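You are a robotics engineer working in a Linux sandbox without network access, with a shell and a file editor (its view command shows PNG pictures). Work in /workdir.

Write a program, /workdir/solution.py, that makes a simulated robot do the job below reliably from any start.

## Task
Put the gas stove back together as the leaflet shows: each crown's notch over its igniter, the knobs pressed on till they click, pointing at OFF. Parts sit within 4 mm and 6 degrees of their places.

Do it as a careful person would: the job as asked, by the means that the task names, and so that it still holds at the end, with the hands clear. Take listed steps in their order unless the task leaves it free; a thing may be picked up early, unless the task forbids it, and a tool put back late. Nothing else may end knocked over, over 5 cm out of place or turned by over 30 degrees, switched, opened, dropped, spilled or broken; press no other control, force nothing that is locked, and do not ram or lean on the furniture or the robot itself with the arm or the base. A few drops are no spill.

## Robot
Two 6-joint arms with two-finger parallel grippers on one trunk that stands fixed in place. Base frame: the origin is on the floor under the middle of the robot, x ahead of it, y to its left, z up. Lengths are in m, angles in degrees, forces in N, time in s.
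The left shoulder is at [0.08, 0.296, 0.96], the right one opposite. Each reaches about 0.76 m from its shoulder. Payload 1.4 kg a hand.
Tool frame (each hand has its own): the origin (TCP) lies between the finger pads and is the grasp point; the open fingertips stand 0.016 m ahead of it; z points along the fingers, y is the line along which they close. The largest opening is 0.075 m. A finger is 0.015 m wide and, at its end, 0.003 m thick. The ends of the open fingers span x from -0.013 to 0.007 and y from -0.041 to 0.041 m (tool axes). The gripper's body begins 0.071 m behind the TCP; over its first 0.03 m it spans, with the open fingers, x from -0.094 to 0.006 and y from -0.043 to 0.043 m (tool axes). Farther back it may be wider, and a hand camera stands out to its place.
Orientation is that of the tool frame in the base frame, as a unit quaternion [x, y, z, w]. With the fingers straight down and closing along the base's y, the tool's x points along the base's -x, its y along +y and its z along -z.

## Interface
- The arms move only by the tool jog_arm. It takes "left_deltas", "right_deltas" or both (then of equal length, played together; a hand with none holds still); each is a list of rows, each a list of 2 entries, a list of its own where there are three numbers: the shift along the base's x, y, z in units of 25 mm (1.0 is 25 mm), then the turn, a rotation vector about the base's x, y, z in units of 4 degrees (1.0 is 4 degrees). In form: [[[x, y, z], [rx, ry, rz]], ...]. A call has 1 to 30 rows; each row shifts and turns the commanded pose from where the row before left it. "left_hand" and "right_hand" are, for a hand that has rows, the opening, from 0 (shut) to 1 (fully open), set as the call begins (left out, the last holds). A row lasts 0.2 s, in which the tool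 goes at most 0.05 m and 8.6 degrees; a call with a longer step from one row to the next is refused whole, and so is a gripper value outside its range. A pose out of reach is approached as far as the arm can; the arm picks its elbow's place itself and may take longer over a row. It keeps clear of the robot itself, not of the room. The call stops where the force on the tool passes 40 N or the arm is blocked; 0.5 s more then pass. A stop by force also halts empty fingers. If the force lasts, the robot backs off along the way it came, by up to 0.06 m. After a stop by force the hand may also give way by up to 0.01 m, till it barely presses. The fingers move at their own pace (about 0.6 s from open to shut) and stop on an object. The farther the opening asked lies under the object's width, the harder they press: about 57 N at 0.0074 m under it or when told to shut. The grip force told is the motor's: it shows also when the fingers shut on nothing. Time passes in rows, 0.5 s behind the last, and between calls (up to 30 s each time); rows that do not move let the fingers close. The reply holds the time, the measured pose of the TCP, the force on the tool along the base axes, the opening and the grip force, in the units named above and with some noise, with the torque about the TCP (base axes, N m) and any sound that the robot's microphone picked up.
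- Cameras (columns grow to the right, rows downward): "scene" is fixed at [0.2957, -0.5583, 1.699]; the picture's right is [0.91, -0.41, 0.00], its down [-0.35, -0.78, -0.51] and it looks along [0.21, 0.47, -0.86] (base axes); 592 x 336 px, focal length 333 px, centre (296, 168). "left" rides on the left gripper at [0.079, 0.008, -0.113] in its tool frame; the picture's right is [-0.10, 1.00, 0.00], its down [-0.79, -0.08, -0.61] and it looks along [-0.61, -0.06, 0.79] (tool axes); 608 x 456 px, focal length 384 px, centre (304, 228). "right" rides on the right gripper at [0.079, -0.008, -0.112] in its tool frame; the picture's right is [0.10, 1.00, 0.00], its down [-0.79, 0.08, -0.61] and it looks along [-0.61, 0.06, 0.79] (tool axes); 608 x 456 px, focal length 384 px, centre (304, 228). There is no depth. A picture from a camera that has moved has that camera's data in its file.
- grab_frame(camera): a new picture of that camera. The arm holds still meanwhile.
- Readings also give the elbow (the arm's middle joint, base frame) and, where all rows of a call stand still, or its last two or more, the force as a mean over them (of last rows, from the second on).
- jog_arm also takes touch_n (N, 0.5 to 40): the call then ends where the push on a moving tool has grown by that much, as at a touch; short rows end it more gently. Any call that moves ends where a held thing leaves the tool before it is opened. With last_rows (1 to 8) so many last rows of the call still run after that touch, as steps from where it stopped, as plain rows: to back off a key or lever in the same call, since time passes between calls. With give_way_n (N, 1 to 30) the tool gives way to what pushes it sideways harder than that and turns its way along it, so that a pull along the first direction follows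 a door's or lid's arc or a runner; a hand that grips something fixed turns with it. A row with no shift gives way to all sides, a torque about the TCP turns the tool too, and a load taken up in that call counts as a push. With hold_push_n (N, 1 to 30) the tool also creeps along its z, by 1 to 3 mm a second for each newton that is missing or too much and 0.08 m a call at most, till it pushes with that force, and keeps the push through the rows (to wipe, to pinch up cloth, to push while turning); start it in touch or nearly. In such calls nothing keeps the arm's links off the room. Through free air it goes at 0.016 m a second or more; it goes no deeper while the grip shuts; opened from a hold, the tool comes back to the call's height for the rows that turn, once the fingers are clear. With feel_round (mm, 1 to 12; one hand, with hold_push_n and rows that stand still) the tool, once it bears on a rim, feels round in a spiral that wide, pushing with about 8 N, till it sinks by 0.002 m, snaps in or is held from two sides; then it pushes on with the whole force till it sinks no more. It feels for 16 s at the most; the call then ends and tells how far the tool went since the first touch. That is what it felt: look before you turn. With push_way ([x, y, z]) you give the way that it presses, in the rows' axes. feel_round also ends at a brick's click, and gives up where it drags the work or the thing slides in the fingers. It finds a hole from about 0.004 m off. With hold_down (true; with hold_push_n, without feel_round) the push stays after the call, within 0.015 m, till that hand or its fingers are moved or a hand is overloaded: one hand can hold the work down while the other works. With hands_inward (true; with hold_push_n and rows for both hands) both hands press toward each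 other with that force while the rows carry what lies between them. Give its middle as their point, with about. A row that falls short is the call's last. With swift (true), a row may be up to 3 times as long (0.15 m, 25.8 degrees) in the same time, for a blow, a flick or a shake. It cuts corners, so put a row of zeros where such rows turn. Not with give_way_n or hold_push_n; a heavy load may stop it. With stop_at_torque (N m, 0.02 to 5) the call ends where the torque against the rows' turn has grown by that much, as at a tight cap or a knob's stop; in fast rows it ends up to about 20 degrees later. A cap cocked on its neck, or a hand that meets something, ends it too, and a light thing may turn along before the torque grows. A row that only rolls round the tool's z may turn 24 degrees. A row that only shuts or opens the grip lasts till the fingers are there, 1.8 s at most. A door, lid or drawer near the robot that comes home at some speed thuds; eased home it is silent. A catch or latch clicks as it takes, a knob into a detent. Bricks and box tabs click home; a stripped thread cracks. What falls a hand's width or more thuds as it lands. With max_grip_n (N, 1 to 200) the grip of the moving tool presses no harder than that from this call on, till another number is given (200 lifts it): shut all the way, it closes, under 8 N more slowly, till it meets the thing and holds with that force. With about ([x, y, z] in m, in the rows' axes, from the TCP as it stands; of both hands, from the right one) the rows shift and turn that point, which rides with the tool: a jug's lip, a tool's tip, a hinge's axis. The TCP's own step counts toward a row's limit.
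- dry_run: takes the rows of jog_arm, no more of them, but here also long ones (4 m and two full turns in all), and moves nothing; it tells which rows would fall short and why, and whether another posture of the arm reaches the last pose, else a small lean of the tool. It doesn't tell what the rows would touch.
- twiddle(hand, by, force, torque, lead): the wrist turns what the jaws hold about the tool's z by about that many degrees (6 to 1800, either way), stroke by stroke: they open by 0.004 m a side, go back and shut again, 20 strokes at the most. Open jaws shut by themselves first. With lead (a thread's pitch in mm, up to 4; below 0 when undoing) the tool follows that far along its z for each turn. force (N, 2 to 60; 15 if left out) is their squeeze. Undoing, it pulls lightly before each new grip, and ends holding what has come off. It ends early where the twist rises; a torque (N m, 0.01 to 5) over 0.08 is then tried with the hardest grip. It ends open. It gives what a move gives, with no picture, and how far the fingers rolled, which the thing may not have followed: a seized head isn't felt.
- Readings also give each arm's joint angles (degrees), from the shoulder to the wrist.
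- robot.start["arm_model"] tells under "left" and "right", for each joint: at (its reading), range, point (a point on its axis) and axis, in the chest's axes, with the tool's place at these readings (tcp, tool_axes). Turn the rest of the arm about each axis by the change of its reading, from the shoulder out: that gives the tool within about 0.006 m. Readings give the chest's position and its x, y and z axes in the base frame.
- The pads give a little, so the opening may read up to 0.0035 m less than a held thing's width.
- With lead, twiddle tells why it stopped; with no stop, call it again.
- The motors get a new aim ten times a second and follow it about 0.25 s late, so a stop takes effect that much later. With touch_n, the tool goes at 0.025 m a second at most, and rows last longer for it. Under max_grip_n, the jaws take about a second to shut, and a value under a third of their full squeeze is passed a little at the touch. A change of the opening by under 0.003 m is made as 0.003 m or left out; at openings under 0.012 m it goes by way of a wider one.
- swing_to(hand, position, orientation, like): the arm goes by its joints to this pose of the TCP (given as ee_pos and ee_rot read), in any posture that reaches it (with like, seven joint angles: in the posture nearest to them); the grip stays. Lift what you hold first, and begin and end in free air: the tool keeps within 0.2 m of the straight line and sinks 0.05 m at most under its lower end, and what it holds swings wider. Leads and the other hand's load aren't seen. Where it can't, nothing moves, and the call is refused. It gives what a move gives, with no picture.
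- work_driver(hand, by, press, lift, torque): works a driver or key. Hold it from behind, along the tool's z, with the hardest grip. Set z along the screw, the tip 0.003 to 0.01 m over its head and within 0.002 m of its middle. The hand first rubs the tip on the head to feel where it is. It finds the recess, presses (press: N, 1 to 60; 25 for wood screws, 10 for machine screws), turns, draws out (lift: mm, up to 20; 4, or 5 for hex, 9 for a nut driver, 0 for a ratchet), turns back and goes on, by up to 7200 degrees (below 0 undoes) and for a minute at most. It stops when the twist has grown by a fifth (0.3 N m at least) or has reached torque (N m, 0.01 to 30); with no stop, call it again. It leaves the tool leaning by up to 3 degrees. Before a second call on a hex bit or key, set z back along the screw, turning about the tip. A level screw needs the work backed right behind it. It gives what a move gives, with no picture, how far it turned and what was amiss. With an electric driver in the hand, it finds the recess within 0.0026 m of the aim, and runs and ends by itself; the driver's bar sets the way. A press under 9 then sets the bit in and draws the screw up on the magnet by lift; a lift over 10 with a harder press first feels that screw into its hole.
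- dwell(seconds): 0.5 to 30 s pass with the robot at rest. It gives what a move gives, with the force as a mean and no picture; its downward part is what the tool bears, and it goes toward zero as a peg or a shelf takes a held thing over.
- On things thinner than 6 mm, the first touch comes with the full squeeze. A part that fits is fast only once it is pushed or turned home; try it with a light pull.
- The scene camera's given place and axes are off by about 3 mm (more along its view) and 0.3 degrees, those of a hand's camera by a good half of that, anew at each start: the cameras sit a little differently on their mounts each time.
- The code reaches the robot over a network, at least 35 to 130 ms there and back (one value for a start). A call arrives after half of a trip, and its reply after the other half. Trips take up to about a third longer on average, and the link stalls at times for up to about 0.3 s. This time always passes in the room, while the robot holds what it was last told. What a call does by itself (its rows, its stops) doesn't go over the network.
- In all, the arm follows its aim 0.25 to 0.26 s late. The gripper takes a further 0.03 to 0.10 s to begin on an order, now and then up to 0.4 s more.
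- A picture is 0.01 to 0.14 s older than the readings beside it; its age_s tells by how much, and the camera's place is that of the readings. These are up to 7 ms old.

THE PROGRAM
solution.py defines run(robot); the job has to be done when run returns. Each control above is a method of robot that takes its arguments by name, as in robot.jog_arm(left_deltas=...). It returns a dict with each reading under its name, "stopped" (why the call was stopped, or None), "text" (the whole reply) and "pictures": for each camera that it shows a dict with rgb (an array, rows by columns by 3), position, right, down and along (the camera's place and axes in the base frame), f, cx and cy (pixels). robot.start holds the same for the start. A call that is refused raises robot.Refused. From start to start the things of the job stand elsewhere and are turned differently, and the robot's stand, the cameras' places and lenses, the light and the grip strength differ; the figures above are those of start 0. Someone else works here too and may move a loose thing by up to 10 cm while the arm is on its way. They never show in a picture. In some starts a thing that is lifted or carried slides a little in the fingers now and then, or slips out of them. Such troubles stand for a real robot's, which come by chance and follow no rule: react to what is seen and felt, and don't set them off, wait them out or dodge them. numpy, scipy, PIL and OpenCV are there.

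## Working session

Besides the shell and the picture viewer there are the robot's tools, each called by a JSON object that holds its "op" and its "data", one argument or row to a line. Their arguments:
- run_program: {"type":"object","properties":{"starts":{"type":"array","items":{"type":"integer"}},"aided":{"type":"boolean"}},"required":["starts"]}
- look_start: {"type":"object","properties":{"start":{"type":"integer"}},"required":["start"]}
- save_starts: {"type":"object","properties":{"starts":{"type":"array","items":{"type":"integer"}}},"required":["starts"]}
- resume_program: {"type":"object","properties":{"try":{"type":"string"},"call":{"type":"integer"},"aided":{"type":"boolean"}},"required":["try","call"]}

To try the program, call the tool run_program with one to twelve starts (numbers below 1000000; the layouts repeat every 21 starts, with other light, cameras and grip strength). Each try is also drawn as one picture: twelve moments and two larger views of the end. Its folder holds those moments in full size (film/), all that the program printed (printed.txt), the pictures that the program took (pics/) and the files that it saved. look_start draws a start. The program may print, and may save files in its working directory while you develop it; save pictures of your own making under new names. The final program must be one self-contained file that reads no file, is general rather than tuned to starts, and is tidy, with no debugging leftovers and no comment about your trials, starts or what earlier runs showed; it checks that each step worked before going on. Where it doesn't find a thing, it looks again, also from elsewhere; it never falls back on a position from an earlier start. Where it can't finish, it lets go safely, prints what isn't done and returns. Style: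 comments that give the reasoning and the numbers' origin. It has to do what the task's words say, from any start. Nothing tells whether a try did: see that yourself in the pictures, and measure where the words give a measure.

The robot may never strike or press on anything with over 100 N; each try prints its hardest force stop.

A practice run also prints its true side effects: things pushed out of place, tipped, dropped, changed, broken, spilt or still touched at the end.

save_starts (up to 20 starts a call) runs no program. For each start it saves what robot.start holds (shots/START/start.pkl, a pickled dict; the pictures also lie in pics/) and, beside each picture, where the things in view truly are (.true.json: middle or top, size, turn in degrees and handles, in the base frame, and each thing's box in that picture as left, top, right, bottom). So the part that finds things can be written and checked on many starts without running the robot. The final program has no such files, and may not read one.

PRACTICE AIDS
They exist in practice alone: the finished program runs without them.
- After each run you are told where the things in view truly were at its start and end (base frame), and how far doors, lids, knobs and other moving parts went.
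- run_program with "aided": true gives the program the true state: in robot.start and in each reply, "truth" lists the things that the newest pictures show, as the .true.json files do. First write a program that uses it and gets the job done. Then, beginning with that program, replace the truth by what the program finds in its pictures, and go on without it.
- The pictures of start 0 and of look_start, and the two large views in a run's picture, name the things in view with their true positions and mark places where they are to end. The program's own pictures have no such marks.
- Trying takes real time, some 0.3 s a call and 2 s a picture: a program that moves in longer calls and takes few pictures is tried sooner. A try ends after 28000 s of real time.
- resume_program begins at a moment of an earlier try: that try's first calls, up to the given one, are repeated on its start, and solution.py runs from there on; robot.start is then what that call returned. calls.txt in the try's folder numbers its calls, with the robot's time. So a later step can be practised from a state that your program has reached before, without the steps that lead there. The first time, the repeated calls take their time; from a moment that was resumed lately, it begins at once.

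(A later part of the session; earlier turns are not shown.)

View /workdir/start0/pics/000_scene.png

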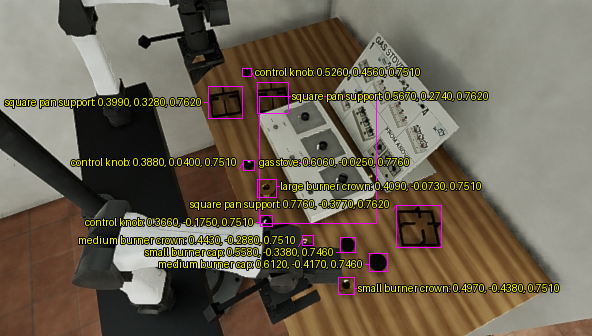

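```bash
cd /workdir; cat dev/sheet.py; cat dev/kin.py; cat dev/t4.py; cat dev/t5.py; cat dev/t7.py; cat dev/fing.py; ls runs/005_start0/pics | head -60; cat runs/005_start0/calls.txt | head -70
```

```text
import sys,cv2,numpy as np,glob,os
def sheet(files,out,cols=3,scale=1.0,flip=True):
    ims=[]
    for f in files:
        im=cv2.imread(f) if isinstance(f,str) else f
        if flip and im.shape[0]==456: im=im[::-1,::-1].copy()
        im=cv2.resize(im,(int(608*scale),int(456*scale)),interpolation=cv2.INTER_AREA if scale<1 else cv2.INTER_CUBIC)
        if isinstance(f,str): cv2.putText(im,os.path.basename(f)[:-4],(5,20),0,0.6,(0,255,255),2)
        ims.append(im)
    while len(ims)%cols: ims.append(np.zeros_like(ims[0]))
    cv2.imwrite(out,np.vstack([np.hstack(ims[i:i+cols]) for i in range(0,len(ims),cols)]))
if __name__=='__main__':
    run=sys.argv[1]; cols=int(sys.argv[2]); sc=float(sys.argv[3])
    fs=[]
    allf=sorted(glob.glob(glob.glob(f'runs/{run}*')[0]+'/pics/*.png'))
    for a in sys.argv[4:]:
        lo,hi=(a.split('-')*2)[:2]
        fs+=[f for f in allf if int(lo)<=int(os.path.basename(f).split('_')[0])<=int(hi)]
    sheet(fs,'dev/s.png',cols,sc)
import numpy as np
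from scipy.spatial.transform import Rotation as Ro
def rot(axis,deg):
    a=np.radians(deg); x,y,z=axis; K=np.array([[0,-z,y],[z,0,-x],[-y,x,0]])
    return np.eye(3)+np.sin(a)*K+(1-np.cos(a))*K@K
class Kin:
    def __init__(s,m,chest):
        k=[0,1,3,4,5,6]
        s.at=np.array(m['at'])[k]; s.rng=np.array(m['range'])[k]; s.pt=np.array(m['point'])[k]+chest
        s.ax=np.array(m['axis'])[k]; s.ax/=np.linalg.norm(s.ax,axis=1)[:,None]
        s.tcp=np.array(m['tcp'])+chest; s.R=Ro.from_matrix(np.array(m['tool_axes']).T).as_matrix()
    def fk(s,q,full=False):
        R=np.eye(3);t=np.zeros(3);P=[];A=[]
        for i in range(6):
            P.append(R@s.pt[i]+t);A.append(R@s.ax[i])
            Q=rot(s.ax[i],q[i]-s.at[i]); t=t+R@(s.pt[i]-Q@s.pt[i]); R=R@Q
        p=R@s.tcp+t
        if full: return p,R@s.R,np.array(P),np.array(A)
        return p,R@s.R
    def ik(s,p,R,q=None,m=0):
        q=(s.at if q is None else q).copy()
        for it in range(60):
            pp,RR,P,A=s.fk(q,True)
            e=np.r_[p-pp,0.2*Ro.from_matrix(R@RR.T).as_rotvec()]
            if np.linalg.norm(e)<1e-4: return q
            J=np.vstack([np.cross(A,pp-P).T,0.2*A.T])
            d=np.degrees(np.linalg.solve(J.T@J+1e-4*np.eye(6),J.T@e))
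            d*=min(1,25/np.abs(d).max())
            q=np.clip(q+d,s.rng[:,0]+m,s.rng[:,1]-m)
        return None
import sys; sys.path.insert(0,'dev')
from v0 import *; from kin import Kin
from scipy.optimize import least_squares
np.set_printoptions(linewidth=200,suppress=True)
F=pickle.load(open('dev/fits.pkl','rb'))
for s in(0,1,8):
  d=pickle.load(open(f'shots/{s}/start.pkl','rb'))
  for h in('right','left'):
    K=Kin(d['arm_model'][h],np.array(d['chest position']))
    fs=[f for k,f in F.items() if k[0]==s and f['h']==h and f['frac']>0.6]
    # error of the tool pose, as a twist about the TCP in base axes
    Es=[];Js=[];Rs=[];Ps=[];Q=[];tau=[]
    for f in fs:
        Ts=f['Ts']@pose(t=[0,0,-0.001]); Tt=Ts@inv(f['T'])@inv(MOUNT[h]); Tr=f['Tc']@inv(MOUNT[h])
        Es.append(np.r_[Tt[:3,3]-Tr[:3,3],Ro.from_matrix(Tt[:3,:3]@Tr[:3,:3].T).as_rotvec()])
        p,R,P,A=K.fk(f['q'],True); Js.append(np.vstack([np.cross(A,p-P).T,A.T])); Rs.append(R); Ps.append(p-Ts[:3,3]); Q.append(f['q'])
        coms=[(P[1]+P[2])/2,(P[2]+P[3])/2,P[4],P[5]+R[:,2]*0.03]; ms=[1.3,1.0,0.7,0.9]; first=[0,0,1,2,3,3]
        tau.append([sum(A[j]@np.cross(c-P[j],[0,0,-9.81*m]) for c,m in list(zip(coms,ms))[first[j]:]) for j in range(6)])
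    Es=np.array(Es);tau=np.array(tau);Q=np.array(Q); sc=np.r_[[1000]*3,[57.3]*3]
    print(s,h,len(fs),'mean',(Es.mean(0)*sc).round(1),'sd',(Es.std(0)*sc).round(2))
    def run(name,cols):
        A=[np.hstack([c(i) for c in cols]) for i in range(len(fs))]; W=np.r_[[1/0.0005]*3,[1/0.002]*3]
        M=np.vstack([a*W[:,None] for a in A]); y=(Es*W).ravel(); x=np.linalg.solve(M.T@M+np.eye(M.shape[1])/0.03**2,M.T@y)
        r=np.array([e-a@x for e,a in zip(Es,A)]); print('   %-22s'%name,(r.std(0)*sc).round(2),(x*57.3).round(1) if 'J' in name else '')
        return r
    Z=np.zeros((3,3))
    sk=lambda v:np.array([[0,-v[2],v[1]],[v[2],0,-v[0]],[-v[1],v[0],0]])
    world=lambda i:np.block([[np.eye(3),-sk(Ps[i])[:,2:]],[Z,np.eye(3)[:,2:]]])*0.05
    mt=lambda i:np.vstack([Rs[i],Z])*0.1
    mr=lambda i:np.vstack([Z,Rs[i]])
    J=lambda i:Js[i]; Jt=lambda i:(Js[i]*tau[i])[:,1:]*0.3; Jq=lambda i:Js[i]*np.radians(Q[i]-Q.mean(0))
    run('tool const',[world,mt,mr])
    run('J',[J,world,mt])
    run('J+tool',[J,mr,world,mt])
    run('J+tau',[J,Jt,world,mt])
    r=run('J+tau+q+tool',[J,Jt,Jq,mr,world,mt])
import sys; sys.path.insert(0,'dev')
from v0 import *; from kin import Kin
np.set_printoptions(linewidth=220,suppress=True)
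F=pickle.load(open('dev/fits.pkl','rb'))
sk=lambda v:np.array([[0,-v[2],v[1]],[v[2],0,-v[0]],[-v[1],v[0],0]])
for s in(0,1,8):
  d=pickle.load(open(f'shots/{s}/start.pkl','rb'))
  for h in('right','left'):
    K=Kin(d['arm_model'][h],np.array(d['chest position']))
    fs=[f for k,f in F.items() if k[0]==s and f['h']==h and f['frac']>0.6]
    Es=[];Js=[];Rs=[];Ps=[];Q=[];tau=[]
    for f in fs:
        Ts=f['Ts']@pose(t=[0,0,-0.001]); Tt=Ts@inv(f['T'])@inv(MOUNT[h]); Tr=f['Tc']@inv(MOUNT[h])
        Es.append(np.r_[Tt[:3,3]-Tr[:3,3],Ro.from_matrix(Tt[:3,:3]@Tr[:3,:3].T).as_rotvec()])
        p,R,P,A=K.fk(f['q'],True); Js.append(np.vstack([np.cross(A,p-P).T,A.T])); Rs.append(R); Ps.append(p-Ts[:3,3]); Q.append(f['q'])
        coms=[(P[1]+P[2])/2,(P[2]+P[3])/2,P[4],P[5]+R[:,2]*0.03]; ms=[1.3,1.0,0.7,0.9]; first=[0,0,1,2,3,3]
        tau.append([sum(A[j]@np.cross(c-P[j],[0,0,-9.81*m]) for c,m in list(zip(coms,ms))[first[j]:]) for j in range(6)])
    Es=np.array(Es);tau=np.array(tau);Q=np.array(Q); sc=np.r_[[1000]*3,[57.3]*3]
    print(s,h)
    def run(name,cols):
        A=[np.hstack([c(i) for c in cols]) for i in range(len(fs))]; W=np.r_[[1/0.0005]*3,[1/0.002]*3]
        M=np.vstack([a*W[:,None] for a in A]); y=(Es*W).ravel(); x=np.linalg.solve(M.T@M+np.eye(M.shape[1])/0.03**2,M.T@y)
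        r=np.array([e-a@x for e,a in zip(Es,A)]); print('   %-12s'%name,(r.std(0)*sc).round(2),(x*57.3).round(1))
        return r
    Z=np.zeros((3,3))
    world=lambda i:np.block([[np.eye(3),-sk(Ps[i])[:,2:]],[Z,np.eye(3)[:,2:]]])*0.05
    mt=lambda i:np.vstack([Rs[i],Z])*0.1
    J=lambda i:Js[i]; Jr=lambda i:(Js[i]*np.array([0,0,0,1,1,1])[:,None])[:,3:]
    r=run('J+Jr',[J,Jr,world,mt])
    if (s,h) in[(0,'right'),(8,'right')]:
        for i in np.argsort(Q[:,3])[::2]:
            az=np.radians(Q[i,0]); B=Ro.from_euler('z',-az).as_matrix()
            print('      ',Q[i].round(0),tau[i,1:].round(2),(B@r[i,:3]*1000).round(1),(B@r[i,3:]*57.3).round(2))
import sys; sys.path.insert(0,'dev')
from v0 import *
from scipy.optimize import least_squares
F=pickle.load(open('dev/fits.pkl','rb'))
WORDS={'OFF':(-0.0007,0.0326,0.014,0.007),'MAX':(-0.0335,0,0.011,0.006),'MIN':(-0.0003,-0.0254,0.010,0.006)}
def word(v,T,c,half):
    xs,ys=np.meshgrid(np.linspace(-1,1,57)*half[0],np.linspace(-1,1,29)*half[1]); P=np.stack([xs,ys,0*xs],-1)+c
    X=app(T,P); uv=v.proj(X)
    if not v.free(uv).all() or X[...,2].min()<0.03: return None
    g=remap(v.gray,uv); paper=cv2.morphologyEx(cv2.GaussianBlur(g,(0,0),1.5),cv2.MORPH_CLOSE,np.ones((21,21)))
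    ink=1-g/paper; top=np.percentile(ink,95)
    if top<0.08: return None
    w=np.clip(ink-0.15*top,0,None)
    return v.proj(app(T,(P*w[...,None]).sum((0,1))/w.sum())),X[14,28,2]
obs={}
for s in (0,1,8):
  for v in views(f'runs/007_start{s}')[1]:
    k=(s,v.i)
    if k not in F or F[k]['frac']<0.8: continue
    T=F[k]['T']; eye=inv(T)[:3,3]
    for i in(-1,0,1):
        for n,(x,y,a,b) in WORDS.items():
            c=np.array([x+0.135*i,y-0.0757,0])
            if blocked(c[None],eye,[(0.135*i,-0.0757,0.004,0,0.015)],0.008)[0] or np.linalg.norm(eye-c)>0.28 or eye[2]/np.linalg.norm(eye-c)<0.35: continue
            o=word(v,T,c,(a,b))
            if o: obs.setdefault((n,i),[]).append((v,T,o[0],c,s,v.h))
for (n,i),o in sorted(obs.items()):
    f=lambda P:np.concatenate([v.proj(app(T,P))-uv for v,T,uv,*_ in o])
    r=least_squares(f,o[0][3],loss='soft_l1',f_scale=0.3); e=r.fun.reshape(-1,2)
    print(n,i,len(o),((r.x-[0.135*i,-0.0757,0])*1000).round(2),'mad px',(np.median(np.abs(e),0)*1.5).round(2),'rms',e.std(0).round(2),[(s,e[[x[4]==s for x in o]].mean(0).round(2).tolist()) for s in(0,1,8) if any(x[4]==s for x in o)])
import numpy as np,pickle,cv2
from scipy.spatial.transform import Rotation as Ro
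from scipy.optimize import least_squares
def mount(d,h):
    p=d['pictures'][h]; R=Ro.from_quat(d[h+'_ee_rot']).as_matrix()
    C=np.array([-p['right'],-p['down'],p['along']]).T
    return R.T@C,R.T@(p['position']-np.array(d[h+'_ee_pos']))
for h in('left','right'):
    M=[mount(pickle.load(open(f'shots/{s}/start.pkl','rb')),h) for s in range(21)]
    Rm=Ro.from_matrix([m[0] for m in M]).mean(); t=np.array([m[1] for m in M])
    print(h,t.mean(0).round(5),t.std(0).round(5),Rm.as_matrix().round(4),np.std([(Ro.from_matrix(m[0])*Rm.inv()).as_rotvec(degrees=True) for m in M],0))
R=Rm.as_matrix();t=t.mean(0)
def pr(P): X=R.T@(P-t); return 384*X[:2]/X[2]+303.5*np.array([1,0])+[0,227.5]
pts={'Atip':(1,[(203,266),(261,270),(303,274)]),'Akink':(1,[(165,215),(238,223),(284,229)]),'Ac1':(1,[(40,95),(136,108),(201,116)]),'Ac2':(1,[(32,75),(128,83),(197,87)]),
'Btip':(-1,[(409,284),(348,278),(305,274)]),'Bkink':(-1,[(447,243),(374,234),(322,229)]),'Bc':(-1,[(566,152),(478,143),(405,128)]),'rack':(-1,[(317,80),(215,77),(145,72)])}
for n,(sg,o) in pts.items():
    f=lambda P:np.concatenate([pr(P+[0,sg*g/2,0])-u for g,u in zip((0.075,0.03,0),o)])
    r=least_squares(f,[0,0,0]); print(n,(r.x*1000).round(1),r.fun.round(1))
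for P in([0,0,0],[0,0.0375,0.016],[0,-0.0375,0.016],[-0.013,0.0375,0.0],[-0.094,0.0375,-0.071],[-0.08,0.0375,-0.071]): print(P,pr(np.array(P)))
# fingertip zooms over starts
ims=[]
for s in range(0,12):
    im=pickle.load(open(f'shots/{s}/start.pkl','rb'))['pictures']['right']['rgb'][::-1,::-1,::-1]
    ims.append(cv2.resize(im[200:300,150:460].copy(),None,fx=2,fy=2,interpolation=cv2.INTER_CUBIC))
L=pickle.load(open('runs/007_start0/log.pkl','rb'))
big=(255*(L[12][2]['pictures']['right']['rgb'][::-1,::-1,::-1]/255.)**0.6).astype('uint8')
big=cv2.resize(big[195:295,150:460].copy(),None,fx=6,fy=6,interpolation=cv2.INTER_CUBIC)
cv2.imwrite('dev/s.png',np.vstack([np.hstack(ims[i:i+3]) for i in range(0,6,3)]+[big]))
000_left.json
000_left.png
000_right.json
000_right.png
000_scene.json
000_scene.png
005_right.json
005_right.png
007_right.json
007_right.png
009_right.json
009_right.png
011_right.json
011_right.png
014_right.json
014_right.png
016_right.json
016_right.png
018_right.json
018_right.png
020_right.json
020_right.png
024_right.json
024_right.png
026_right.json
026_right.png
030_right.json
030_right.png
032_right.json
032_right.png
035_right.json
035_right.png
038_right.json
038_right.png
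042_left.json
042_left.png
044_left.json
044_left.png
047_left.json
047_left.png
050_left.json
050_left.png
052_left.json
052_left.png
053_scene.json
053_scene.png
1 1.0 s jog_arm
2 2.4 s jog_arm
3 5.2 s jog_arm
4 5.3 s grab_frame
5 6.9 s jog_arm
6 7.0 s grab_frame
7 8.2 s jog_arm
8 8.3 s grab_frame
9 9.5 s jog_arm
10 9.6 s grab_frame
11 11.0 s jog_arm
12 11.1 s grab_frame
13 12.7 s jog_arm
14 12.8 s grab_frame
15 14.0 s jog_arm
16 14.1 s grab_frame
17 15.3 s jog_arm
18 15.4 s grab_frame
19 18.4 s jog_arm
20 20.2 s jog_arm
21 20.3 s grab_frame
22 21.7 s jog_arm
23 21.8 s grab_frame
24 23.2 s jog_arm
25 24.8 s jog_arm
26 24.9 s grab_frame
27 26.3 s jog_arm
28 26.4 s grab_frame
29 28.2 s jog_arm
30 29.8 s jog_arm
31 29.9 s grab_frame
32 31.3 s jog_arm
33 31.4 s grab_frame
34 33.6 s jog_arm
35 35.2 s jog_arm
36 35.3 s grab_frame
37 36.8 s jog_arm
38 36.9 s grab_frame
39 38.7 s jog_arm
40 40.1 s jog_arm
41 40.2 s grab_frame
42 41.6 s jog_arm
43 41.7 s grab_frame
44 43.1 s jog_arm
45 43.2 s grab_frame
46 43.3 s grab_frame
```

```bash
cd /workdir; python3 - <<'E'
import pickle,json
d=pickle.load(open('shots/0/start.pkl','rb'))
print(d.keys())
print(d['arm_model'])
import glob
print(glob.glob('shots/0/pics/*'))
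print(open(glob.glob('shots/0/pics/*scene.true.json')[0]).read()[:3500])
E
cat dev/lay.py
```

```text
dict_keys(['stopped', 'text', 't', 'left_ee_pos', 'left_ee_rot', 'left_force', 'left_ft_torque', 'left_finger_gap', 'left_grasp_force', 'left_joint angles', 'left_elbow', 'right_ee_pos', 'right_ee_rot', 'right_force', 'right_ft_torque', 'right_finger_gap', 'right_grasp_force', 'right_joint angles', 'right_elbow', 'chest position', 'chest axes', 'pictures', 'arm_model'])
{'left': {'at': [11.53, 7.36, 0.0, 89.88, 82.71, 90.07, 11.65], 'range': [[-148.0, 173.0], [-88.0, 118.0], [0.0, 0.0], [2.0, 175.0], [-88.0, 88.0], [2.0, 178.0], [-118.0, 118.0]], 'point': [[0.06, 0.3, -0.0409], [0.0796, 0.296, 0.0], [0.0796, 0.296, 0.0], [0.1127, 0.2892, 0.2618], [0.3583, 0.2391, 0.2905], [0.397, 0.2312, 0.2165], [0.3584, 0.2392, 0.1812]], 'axis': [[0.0, 0.0, -1.0], [0.1999, 0.9798, 0.0], [0.0, 0.0, 0.0], [0.1999, 0.9798, 0.0], [0.1999, 0.9798, 0.0], [0.9798, -0.1999, 0.0009], [-0.0012, -0.001, 1.0]], 'slides': [False, False, False, False, False, False, False], 'tcp': [0.3145, 0.2392, 0.0501], 'tool_axes': [[-1.0, -0.0021, -0.0012], [-0.0021, 1.0, 0.001], [0.0012, 0.001, -1.0]]}, 'right': {'at': [-24.12, 5.2, 0.0, 99.42, 75.34, 90.65, -24.2], 'range': [[-148.0, 173.0], [-88.0, 118.0], [0.0, 0.0], [2.0, 175.0], [-88.0, 88.0], [2.0, 178.0], [-118.0, 118.0]], 'point': [[0.06, -0.3, -0.0409], [0.0783, -0.3081, 0.0], [0.0783, -0.3081, 0.0], [0.1001, -0.3179, 0.2629], [0.3303, -0.421, 0.2591], [0.3664, -0.4372, 0.1851], [0.3302, -0.4214, 0.1498]], 'axis': [[0.0, 0.0, 1.0], [0.4086, 0.9127, 0.0], [0.0, 0.0, 0.0], [0.4086, 0.9127, 0.0], [0.4086, 0.9127, 0.0], [-0.9127, 0.4086, -0.0007], [-0.004, -0.0106, -0.9999]], 'slides': [False, False, False, False, False, False, False], 'tcp': [0.2857, -0.4229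, 0.019], 'tool_axes': [[-1.0, -0.0013, 0.004], [-0.0014, 0.9999, -0.0106], [-0.004, -0.0106, -0.9999]]}}
['shots/0/pics/000_scene.png', 'shots/0/pics/000_left.json', 'shots/0/pics/000_left.png', 'shots/0/pics/000_scene.json', 'shots/0/pics/000_scene.true.json', 'shots/0/pics/000_right.true.json', 'shots/0/pics/000_right.png', 'shots/0/pics/000_left.true.json', 'shots/0/pics/000_right.json']
{"time_s": 0.0, "things": [{"name": "gas stove", "centre": [0.606, -0.025, 0.776], "size": [0.42, 0.245, 0.073], "yaw": -89.0, "tilt": 0, "foot_top_z": [0.74, 0.813], "box": [259, 96, 376, 223]}, {"name": "large burner crown", "centre": [0.409, -0.073, 0.751], "size": [0.057, 0.057, 0.022], "yaw": 120.0, "tilt": 0, "foot_top_z": [0.74, 0.762], "box": [257, 179, 276, 197]}, {"name": "large burner cap", "centre": [0.351, -0.289, 0.746], "size": [0.058, 0.058, 0.013], "yaw": -155.0, "tilt": 0, "foot_top_z": [0.74, 0.753]}, {"name": "square pan support", "centre": [0.567, 0.274, 0.762], "size": [0.112, 0.112, 0.044], "yaw": -107.0, "tilt": 0, "foot_top_z": [0.74, 0.784], "box": [257, 82, 288, 113]}, {"name": "small burner crown", "centre": [0.497, -0.438, 0.751], "size": [0.043, 0.043, 0.022], "yaw": -48.0, "tilt": 0, "foot_top_z": [0.74, 0.762], "box": [338, 277, 354, 294]}, {"name": "small burner cap", "centre": [0.558, -0.338, 0.746], "size": [0.044, 0.044, 0.013], "yaw": -106.0, "tilt": 0, "foot_top_z": [0.74, 0.753], "box": [340, 237, 355, 252]}, {"name": "square pan support", "centre": [0.399, 0.328, 0.762], "size": [0.112, 0.112, 0.044], "yaw": 168.0, "tilt": 0, "foot_top_z": [0.74, 0.784], "box": [208, 86, 242, 118]}, {"name": "medium burner crown", "centre": [0.443, -0.288, 0.751], "size": [0.05, 0.05, 0.022], "yaw": 15.0, "tilt": 0, "foot_top_z": [0.74, 0.762], "box": [302, 235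, 313, 245]}, {"name": "medium burner cap", "centre": [0.612, -0.417, 0.746], "size": [0.051, 0.051, 0.013], "yaw": 108.0, "tilt": 0, "foot_top_z": [0.74, 0.753], "box": [369, 253, 387, 271]}, {"name": "square pan support", "centre": [0.776, -0.377, 0.762], "size": [0.112, 0.112, 0.044], "yaw": 156.0, "tilt": 0, "foot_top_z": [0.74, 0.784], "box": [396, 205, 441, 247]}, {"name": "control knob", "centre": [0.388, 0.04, 0.751], "size": [0.036, 0.036, 0.022], "yaw": -122.0, "tilt": 0, "foot_top_z": [0.74, 0.762], "box": [243, 160, 254, 170]}, {"name": "control knob", "centre": [0.366, -0.175, 0.751], "size": [0.036, 0.036, 0.022], "yaw": 142.0, "tilt": 0, "foot_top_z": [0.74, 0.762], "box": [260, 215, 272, 226]}, {"name": "control knob", "centre": [0.526, 0.456, 0.751], "size": [0.036, 0.036, 0.022], "yaw": -103.0, "tilt": 0, "foot_top_z": [0.74, 0.762], "box": [242, 68, 251, 76]}]}
import json,pickle,numpy as np,cv2
img=np.full((3*420,7*300*1,3),255,np.uint8)
rows={}
for s in range(21):
    th=[]
    for c in ['scene','left','right']:
        for t in json.load(open(f'shots/{s}/pics/000_{c}.true.json'))['things']:
            if not any(t['centre']==u['centre'] for u in th): th.append(t)
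    for t in th: rows.setdefault(t['name'],[]).append(t['centre'][:2]+[s,t['yaw']]+t['size']+t['foot_top_z'])
for k,v in rows.items():
    v=np.array(v); print(k,len(v),v.min(0),v.max(0))
img=np.full((7*260,3*560,3),255,np.uint8)
for s in range(21):
    ox,oy=(s%3)*560+280,(s//3)*260+250
    P=lambda x,y:(int(ox-y*400),int(oy-(x-0.27)*400))
    cv2.putText(img,str(s),(ox-270,oy-220),0,0.7,(0,0,0),2)
    cv2.rectangle(img,(ox-280,oy-250),(ox+280,oy+10),(200,200,200))
    for k,v in rows.items():
        for r in v:
            if r[2]!=s: continue
            x,y,_,yaw,a,b=r[:6]
            if 'stove' in k or 'support' in k:
                c,sn=np.cos(np.radians(yaw)),np.sin(np.radians(yaw))
                pts=[P(x+c*i*a/2-sn*j*b/2,y+sn*i*a/2+c*j*b/2) for i,j in[(1,1),(1,-1),(-1,-1),(-1,1)]]
                cv2.polylines(img,[np.array(pts)],True,(0,0,0))
            else:
                col=(0,160,220) if 'crown' in k else (0,0,0) if 'cap' in k else (255,0,0)
                cv2.circle(img,P(x,y),int(a*200),col,1)
                if 'knob' not in k: cv2.putText(img,k[0].upper(),(P(x,y)[0]-4,P(x,y)[1]+4),0,0.4,col,1)
cv2.imwrite('dev/lay.png',img)
```

```bash
cd /workdir; python3 dev/sheet.py 005 3 1.0 14-38; python3 dev/lay.py >/dev/null
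```

```text
(no output)
```

View /workdir/dev/s.png

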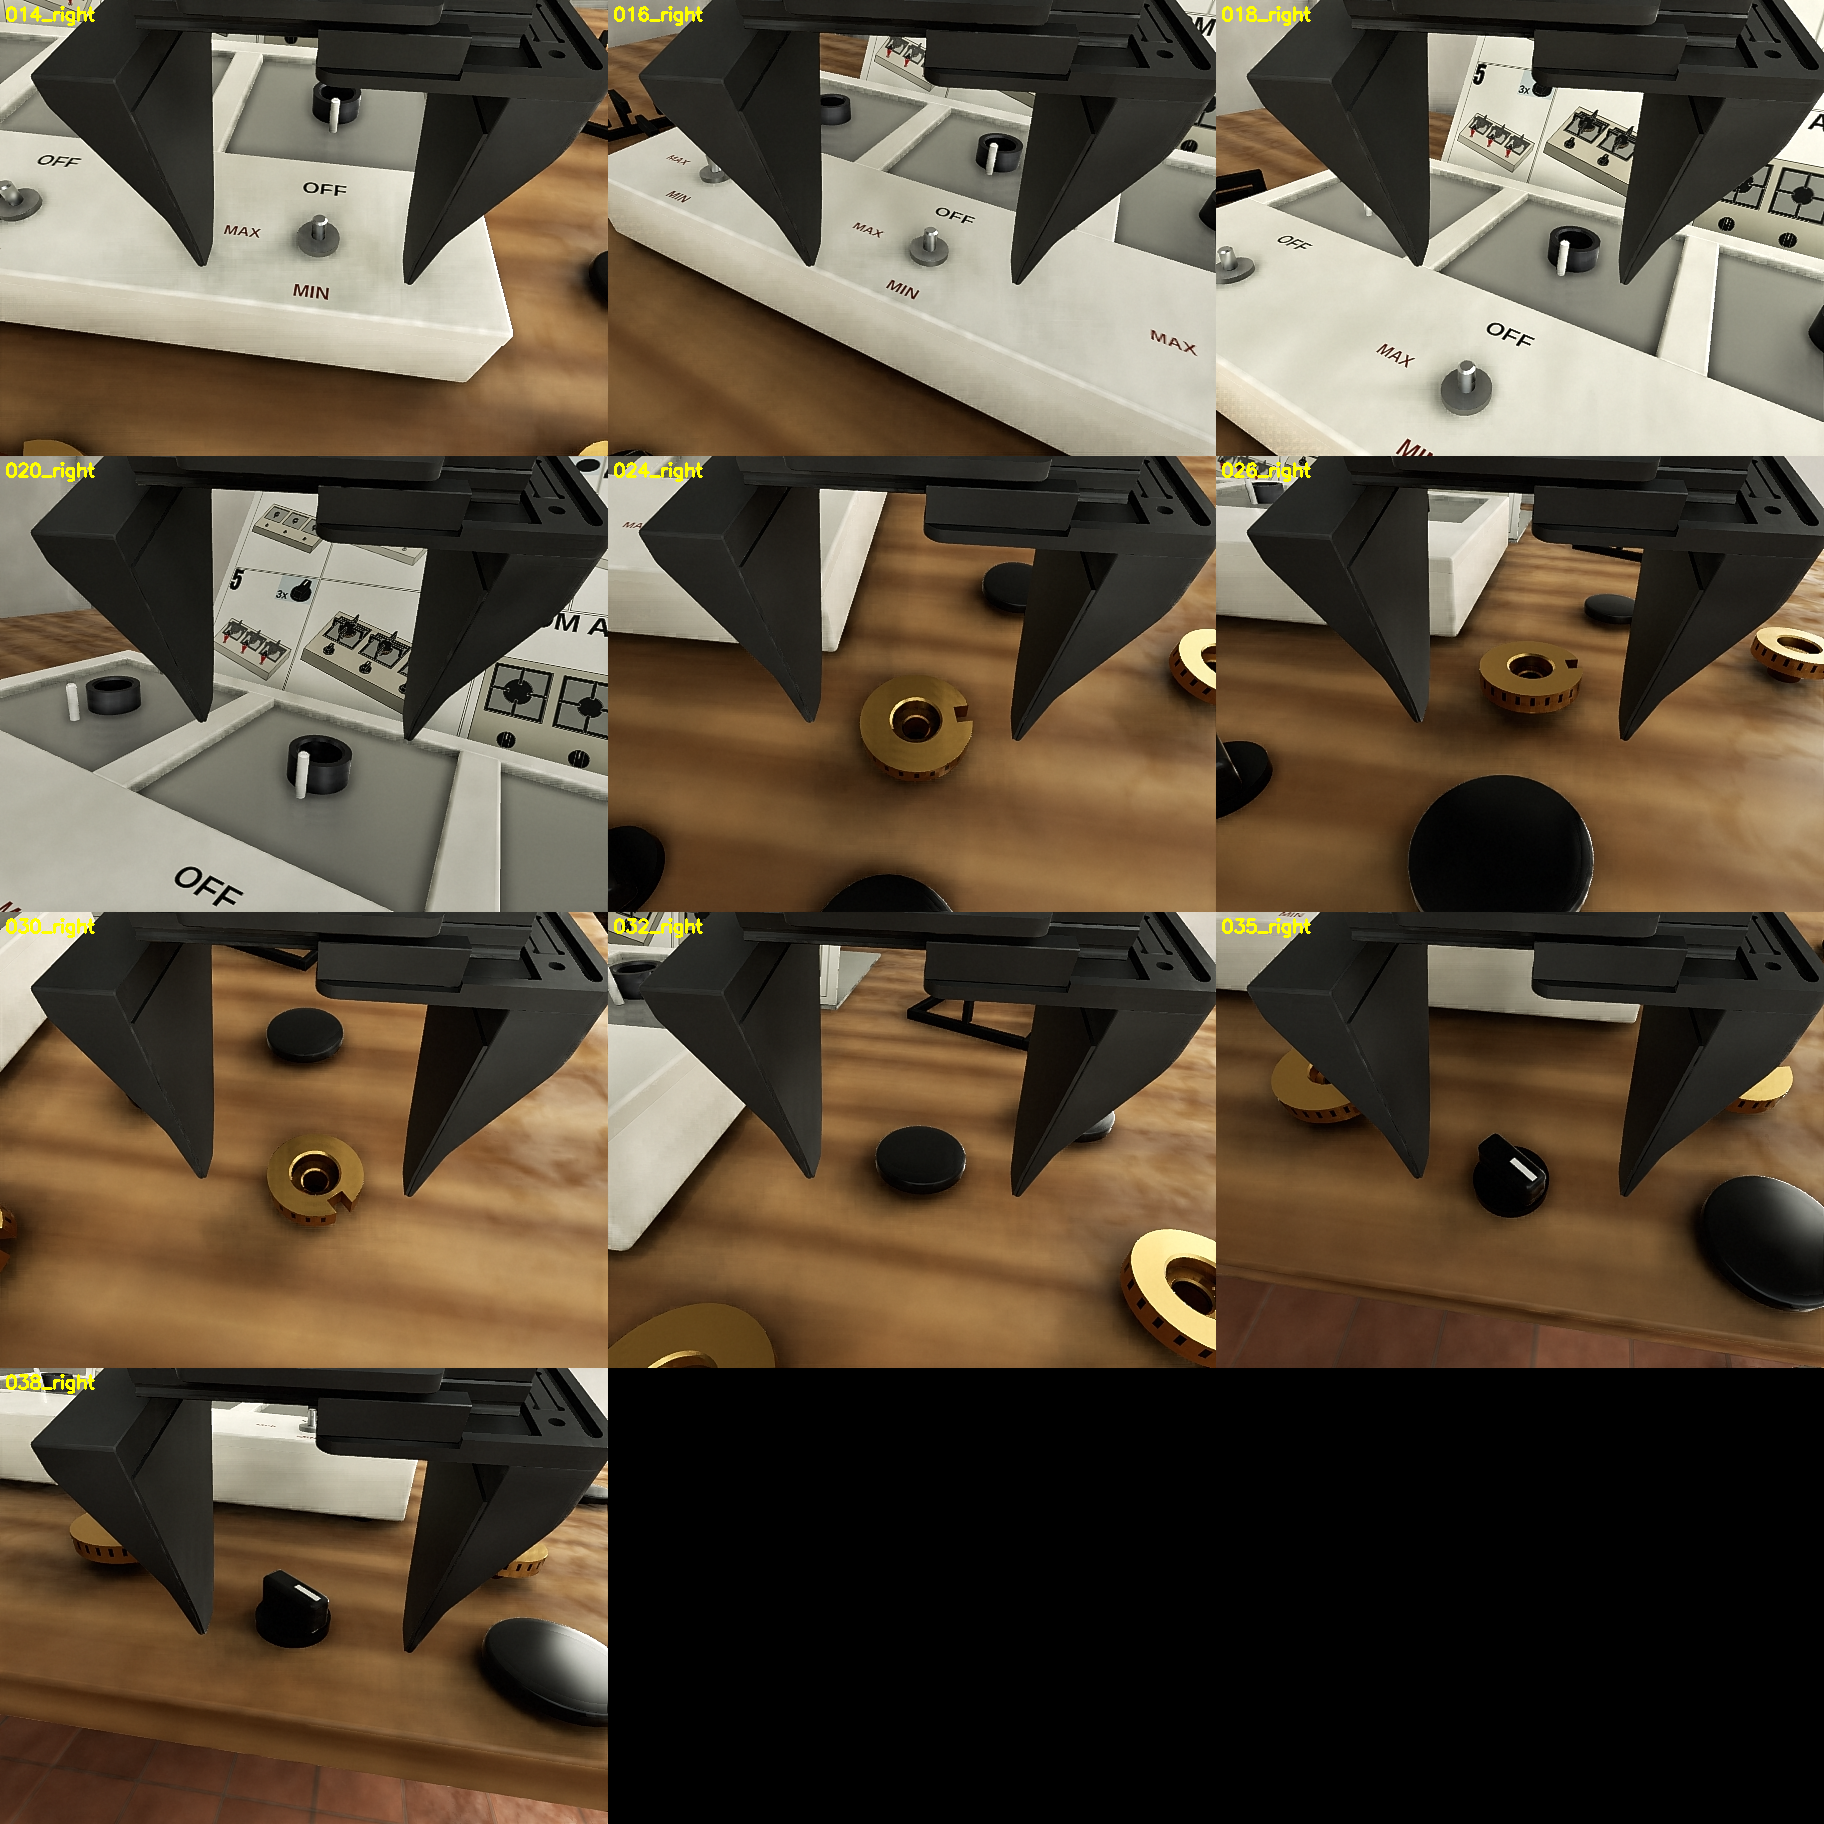

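View /workdir/dev/lay.png

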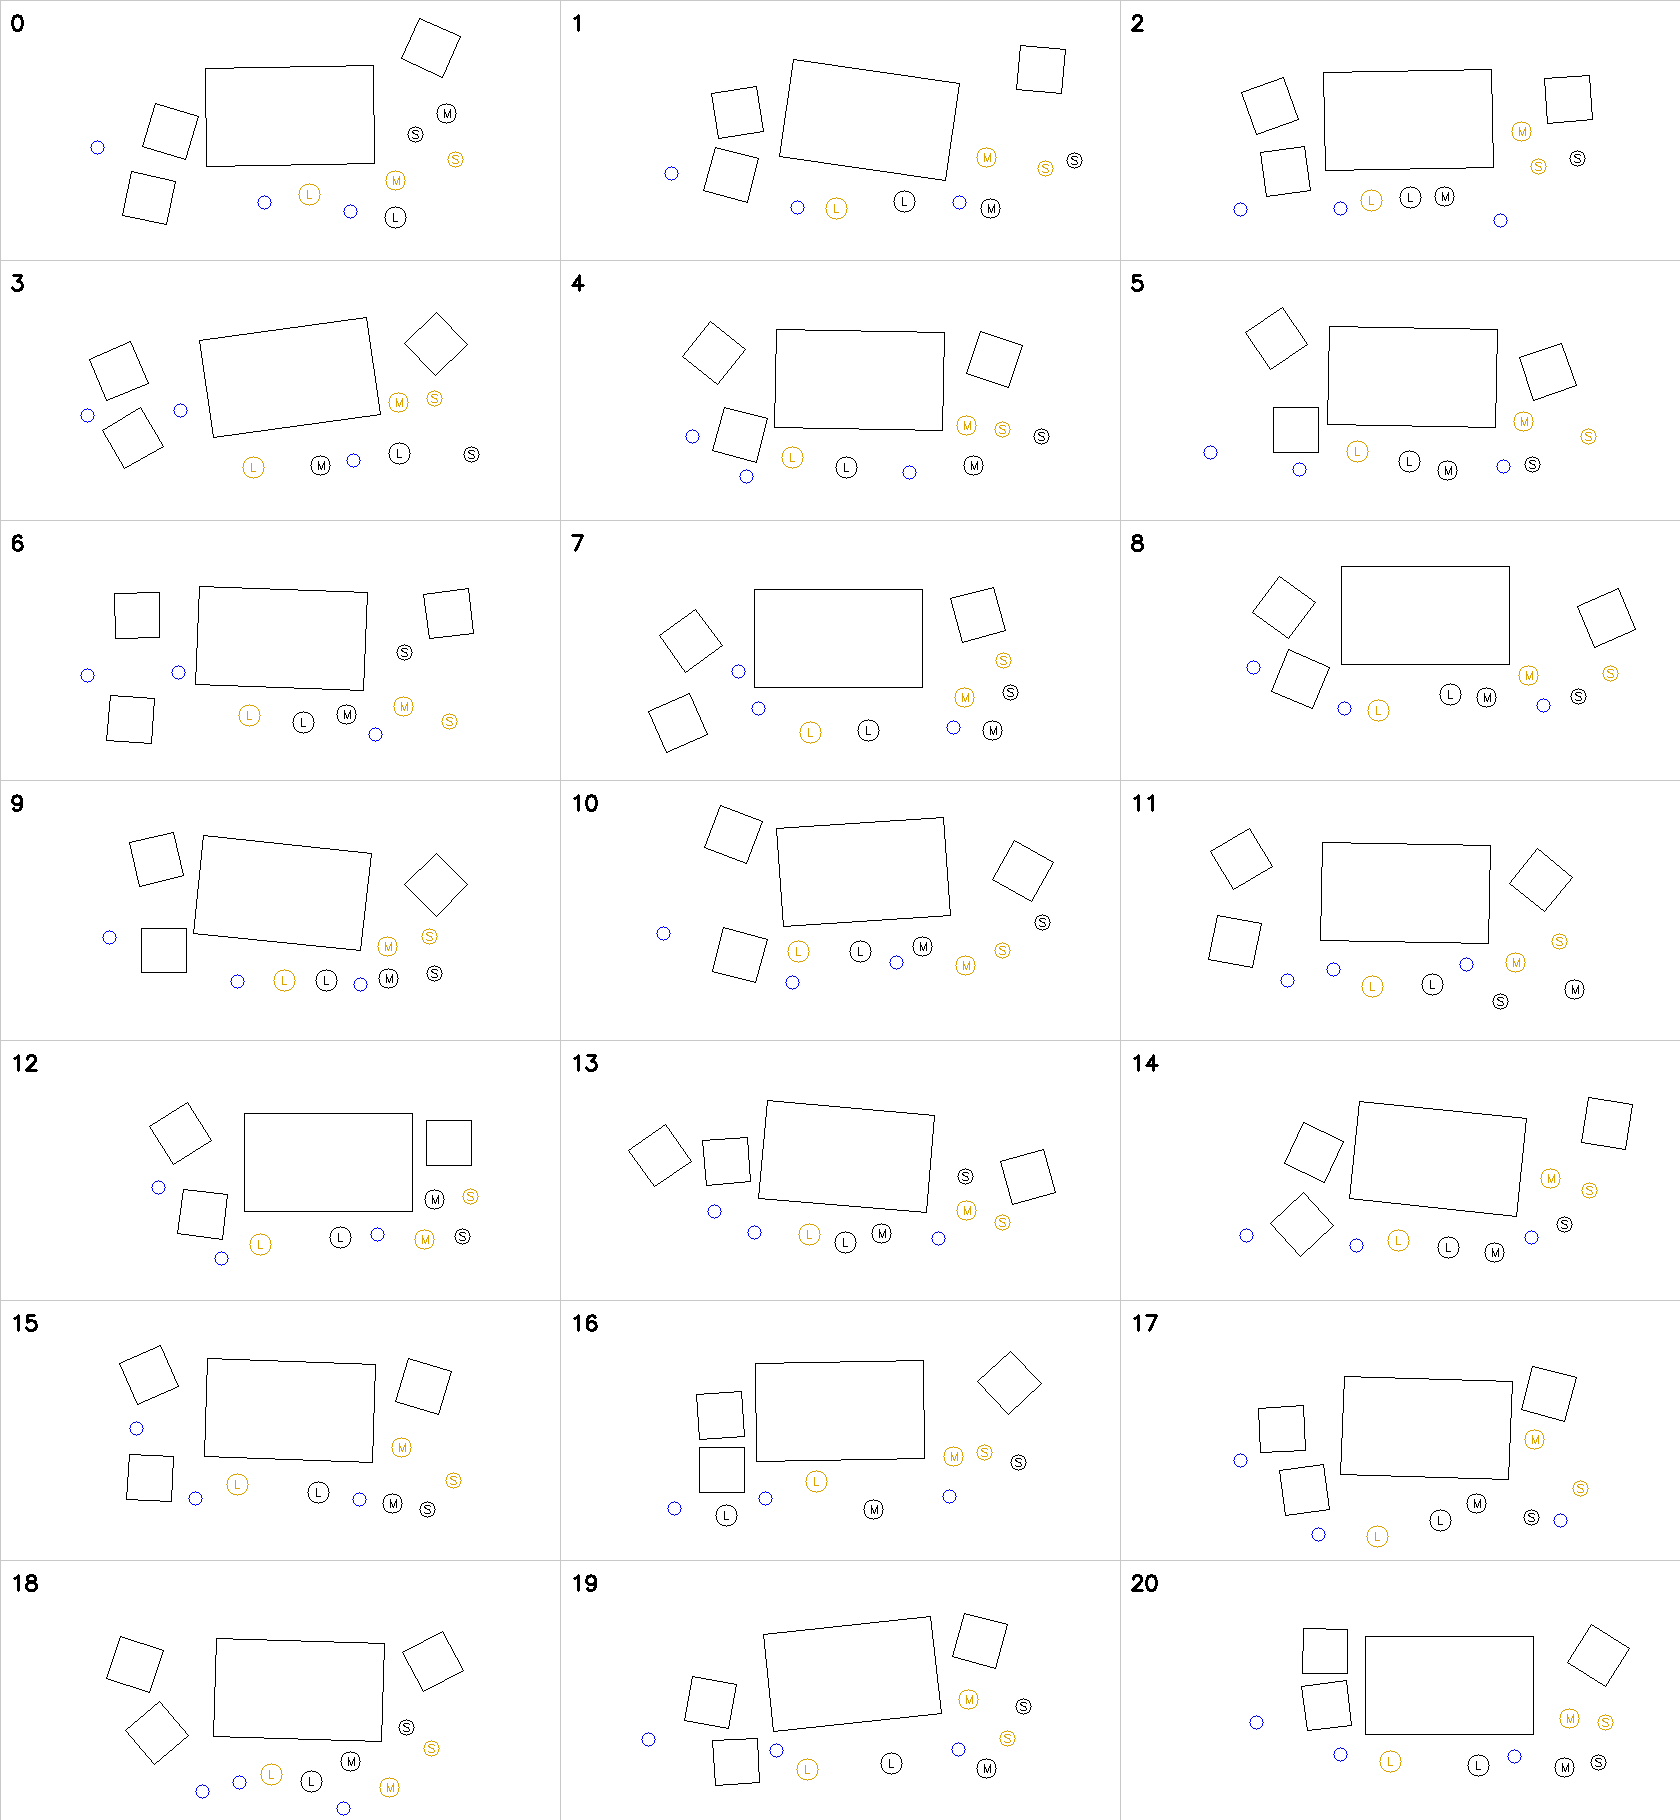

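```bash
cd /workdir; python3 - <<'E'
import cv2,numpy as np,pickle
def crop(n,x,y,w,g=0.6):
    im=cv2.imread(f'runs/005_start0/pics/{n}.png')[::-1,::-1]
    c=im[max(0,y-w):y+w,max(0,x-w):x+w]
    return cv2.resize((255*(c/255.)**g).astype('uint8'),(480,480),interpolation=cv2.INTER_CUBIC)
a=[crop('024_right',308,268,70),crop('026_right',315,222,65),crop('032_right',312,247,55,0.45),crop('035_right',295,262,50,0.4),crop('038_right',293,240,50,0.4),crop('018_right',250,385,40,1)]
cv2.imwrite('dev/s.png',np.vstack([np.hstack(a[:3]),np.hstack(a[3:])]))
for s in (0,3,7,12,19):
    d=pickle.load(open(f'shots/{s}/start.pkl','rb')); print(d['chest position'],d['chest axes'],d['right_joint angles'],d['right_ee_pos'],d['left_ee_pos'],d['pictures']['right']['f'])
E
python3 dev/sheet.py 005 3 0.8 42-52; cp dev/s.png dev/s2.png; python3 - <<'E'
import cv2,numpy as np
def crop(n,x,y,w,g=0.6):
    im=cv2.imread(f'/workdir/runs/005_start0/pics/{n}.png')[::-1,::-1]
    c=im[max(0,y-w):y+w,max(0,x-w):x+w]
    return cv2.resize((255*(c/255.)**g).astype('uint8'),(480,480),interpolation=cv2.INTER_CUBIC)
a=[crop('024_right',308,268,70),crop('026_right',315,222,65),crop('032_right',312,247,55,0.45),crop('035_right',295,262,50,0.4),crop('038_right',293,240,50,0.4),crop('018_right',250,385,40,1)]
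cv2.imwrite('/workdir/dev/s.png',np.vstack([np.hstack(a[:3]),np.hstack(a[3:])]))
E
```

```text
[0.0, -0.0001, 0.9599] [[1.0, 0.0, 0.0], [0.0, 1.0, 0.0], [0.0, 0.0, 1.0]] [-24.1, 5.2, 0.0, 99.4, 75.3, 90.6, -24.2] [0.2858, -0.4228, 0.9789] [0.3145, 0.2391, 1.0102] 384.0
[-0.0, 0.0, 0.9599] [[1.0, 0.0, 0.0], [0.0, 1.0, 0.0], [0.0, 0.0, 1.0]] [-21.8, 5.8, 0.0, 98.2, 75.7, 90.2, -21.7] [0.2947, -0.4117, 0.9817] [0.3062, 0.248, 1.0199] 384.0
[-0.0001, 0.0001, 0.9597] [[1.0, 0.0, 0.0], [0.0, 1.0, 0.0], [0.0, 0.0, 1.0]] [-23.0, 5.6, 0.0, 98.9, 75.3, 90.7, -23.0] [0.2903, -0.4186, 0.9794] [0.306, 0.2467, 0.9823] 384.0
[-0.0001, 0.0002, 0.96] [[1.0, 0.0, 0.0], [0.0, 1.0, 0.0], [0.0, 0.0, 1.0]] [30.8, 15.2, 0.0, 86.7, 78.0, 89.8, 30.8] [0.3093, -0.1245, 0.9824] [0.3162, 0.1079, 0.9829] 384.0
[0.0001, -0.0, 0.96] [[1.0, 0.0, 0.0], [0.0, 1.0, 0.0], [0.0, 0.0, 1.0]] [-23.4, 5.4, 0.0, 98.7, 75.5, 90.7, -23.3] [0.2893, -0.4206, 0.9811] [0.2801, 0.1807, 1.0232] 384.0
```

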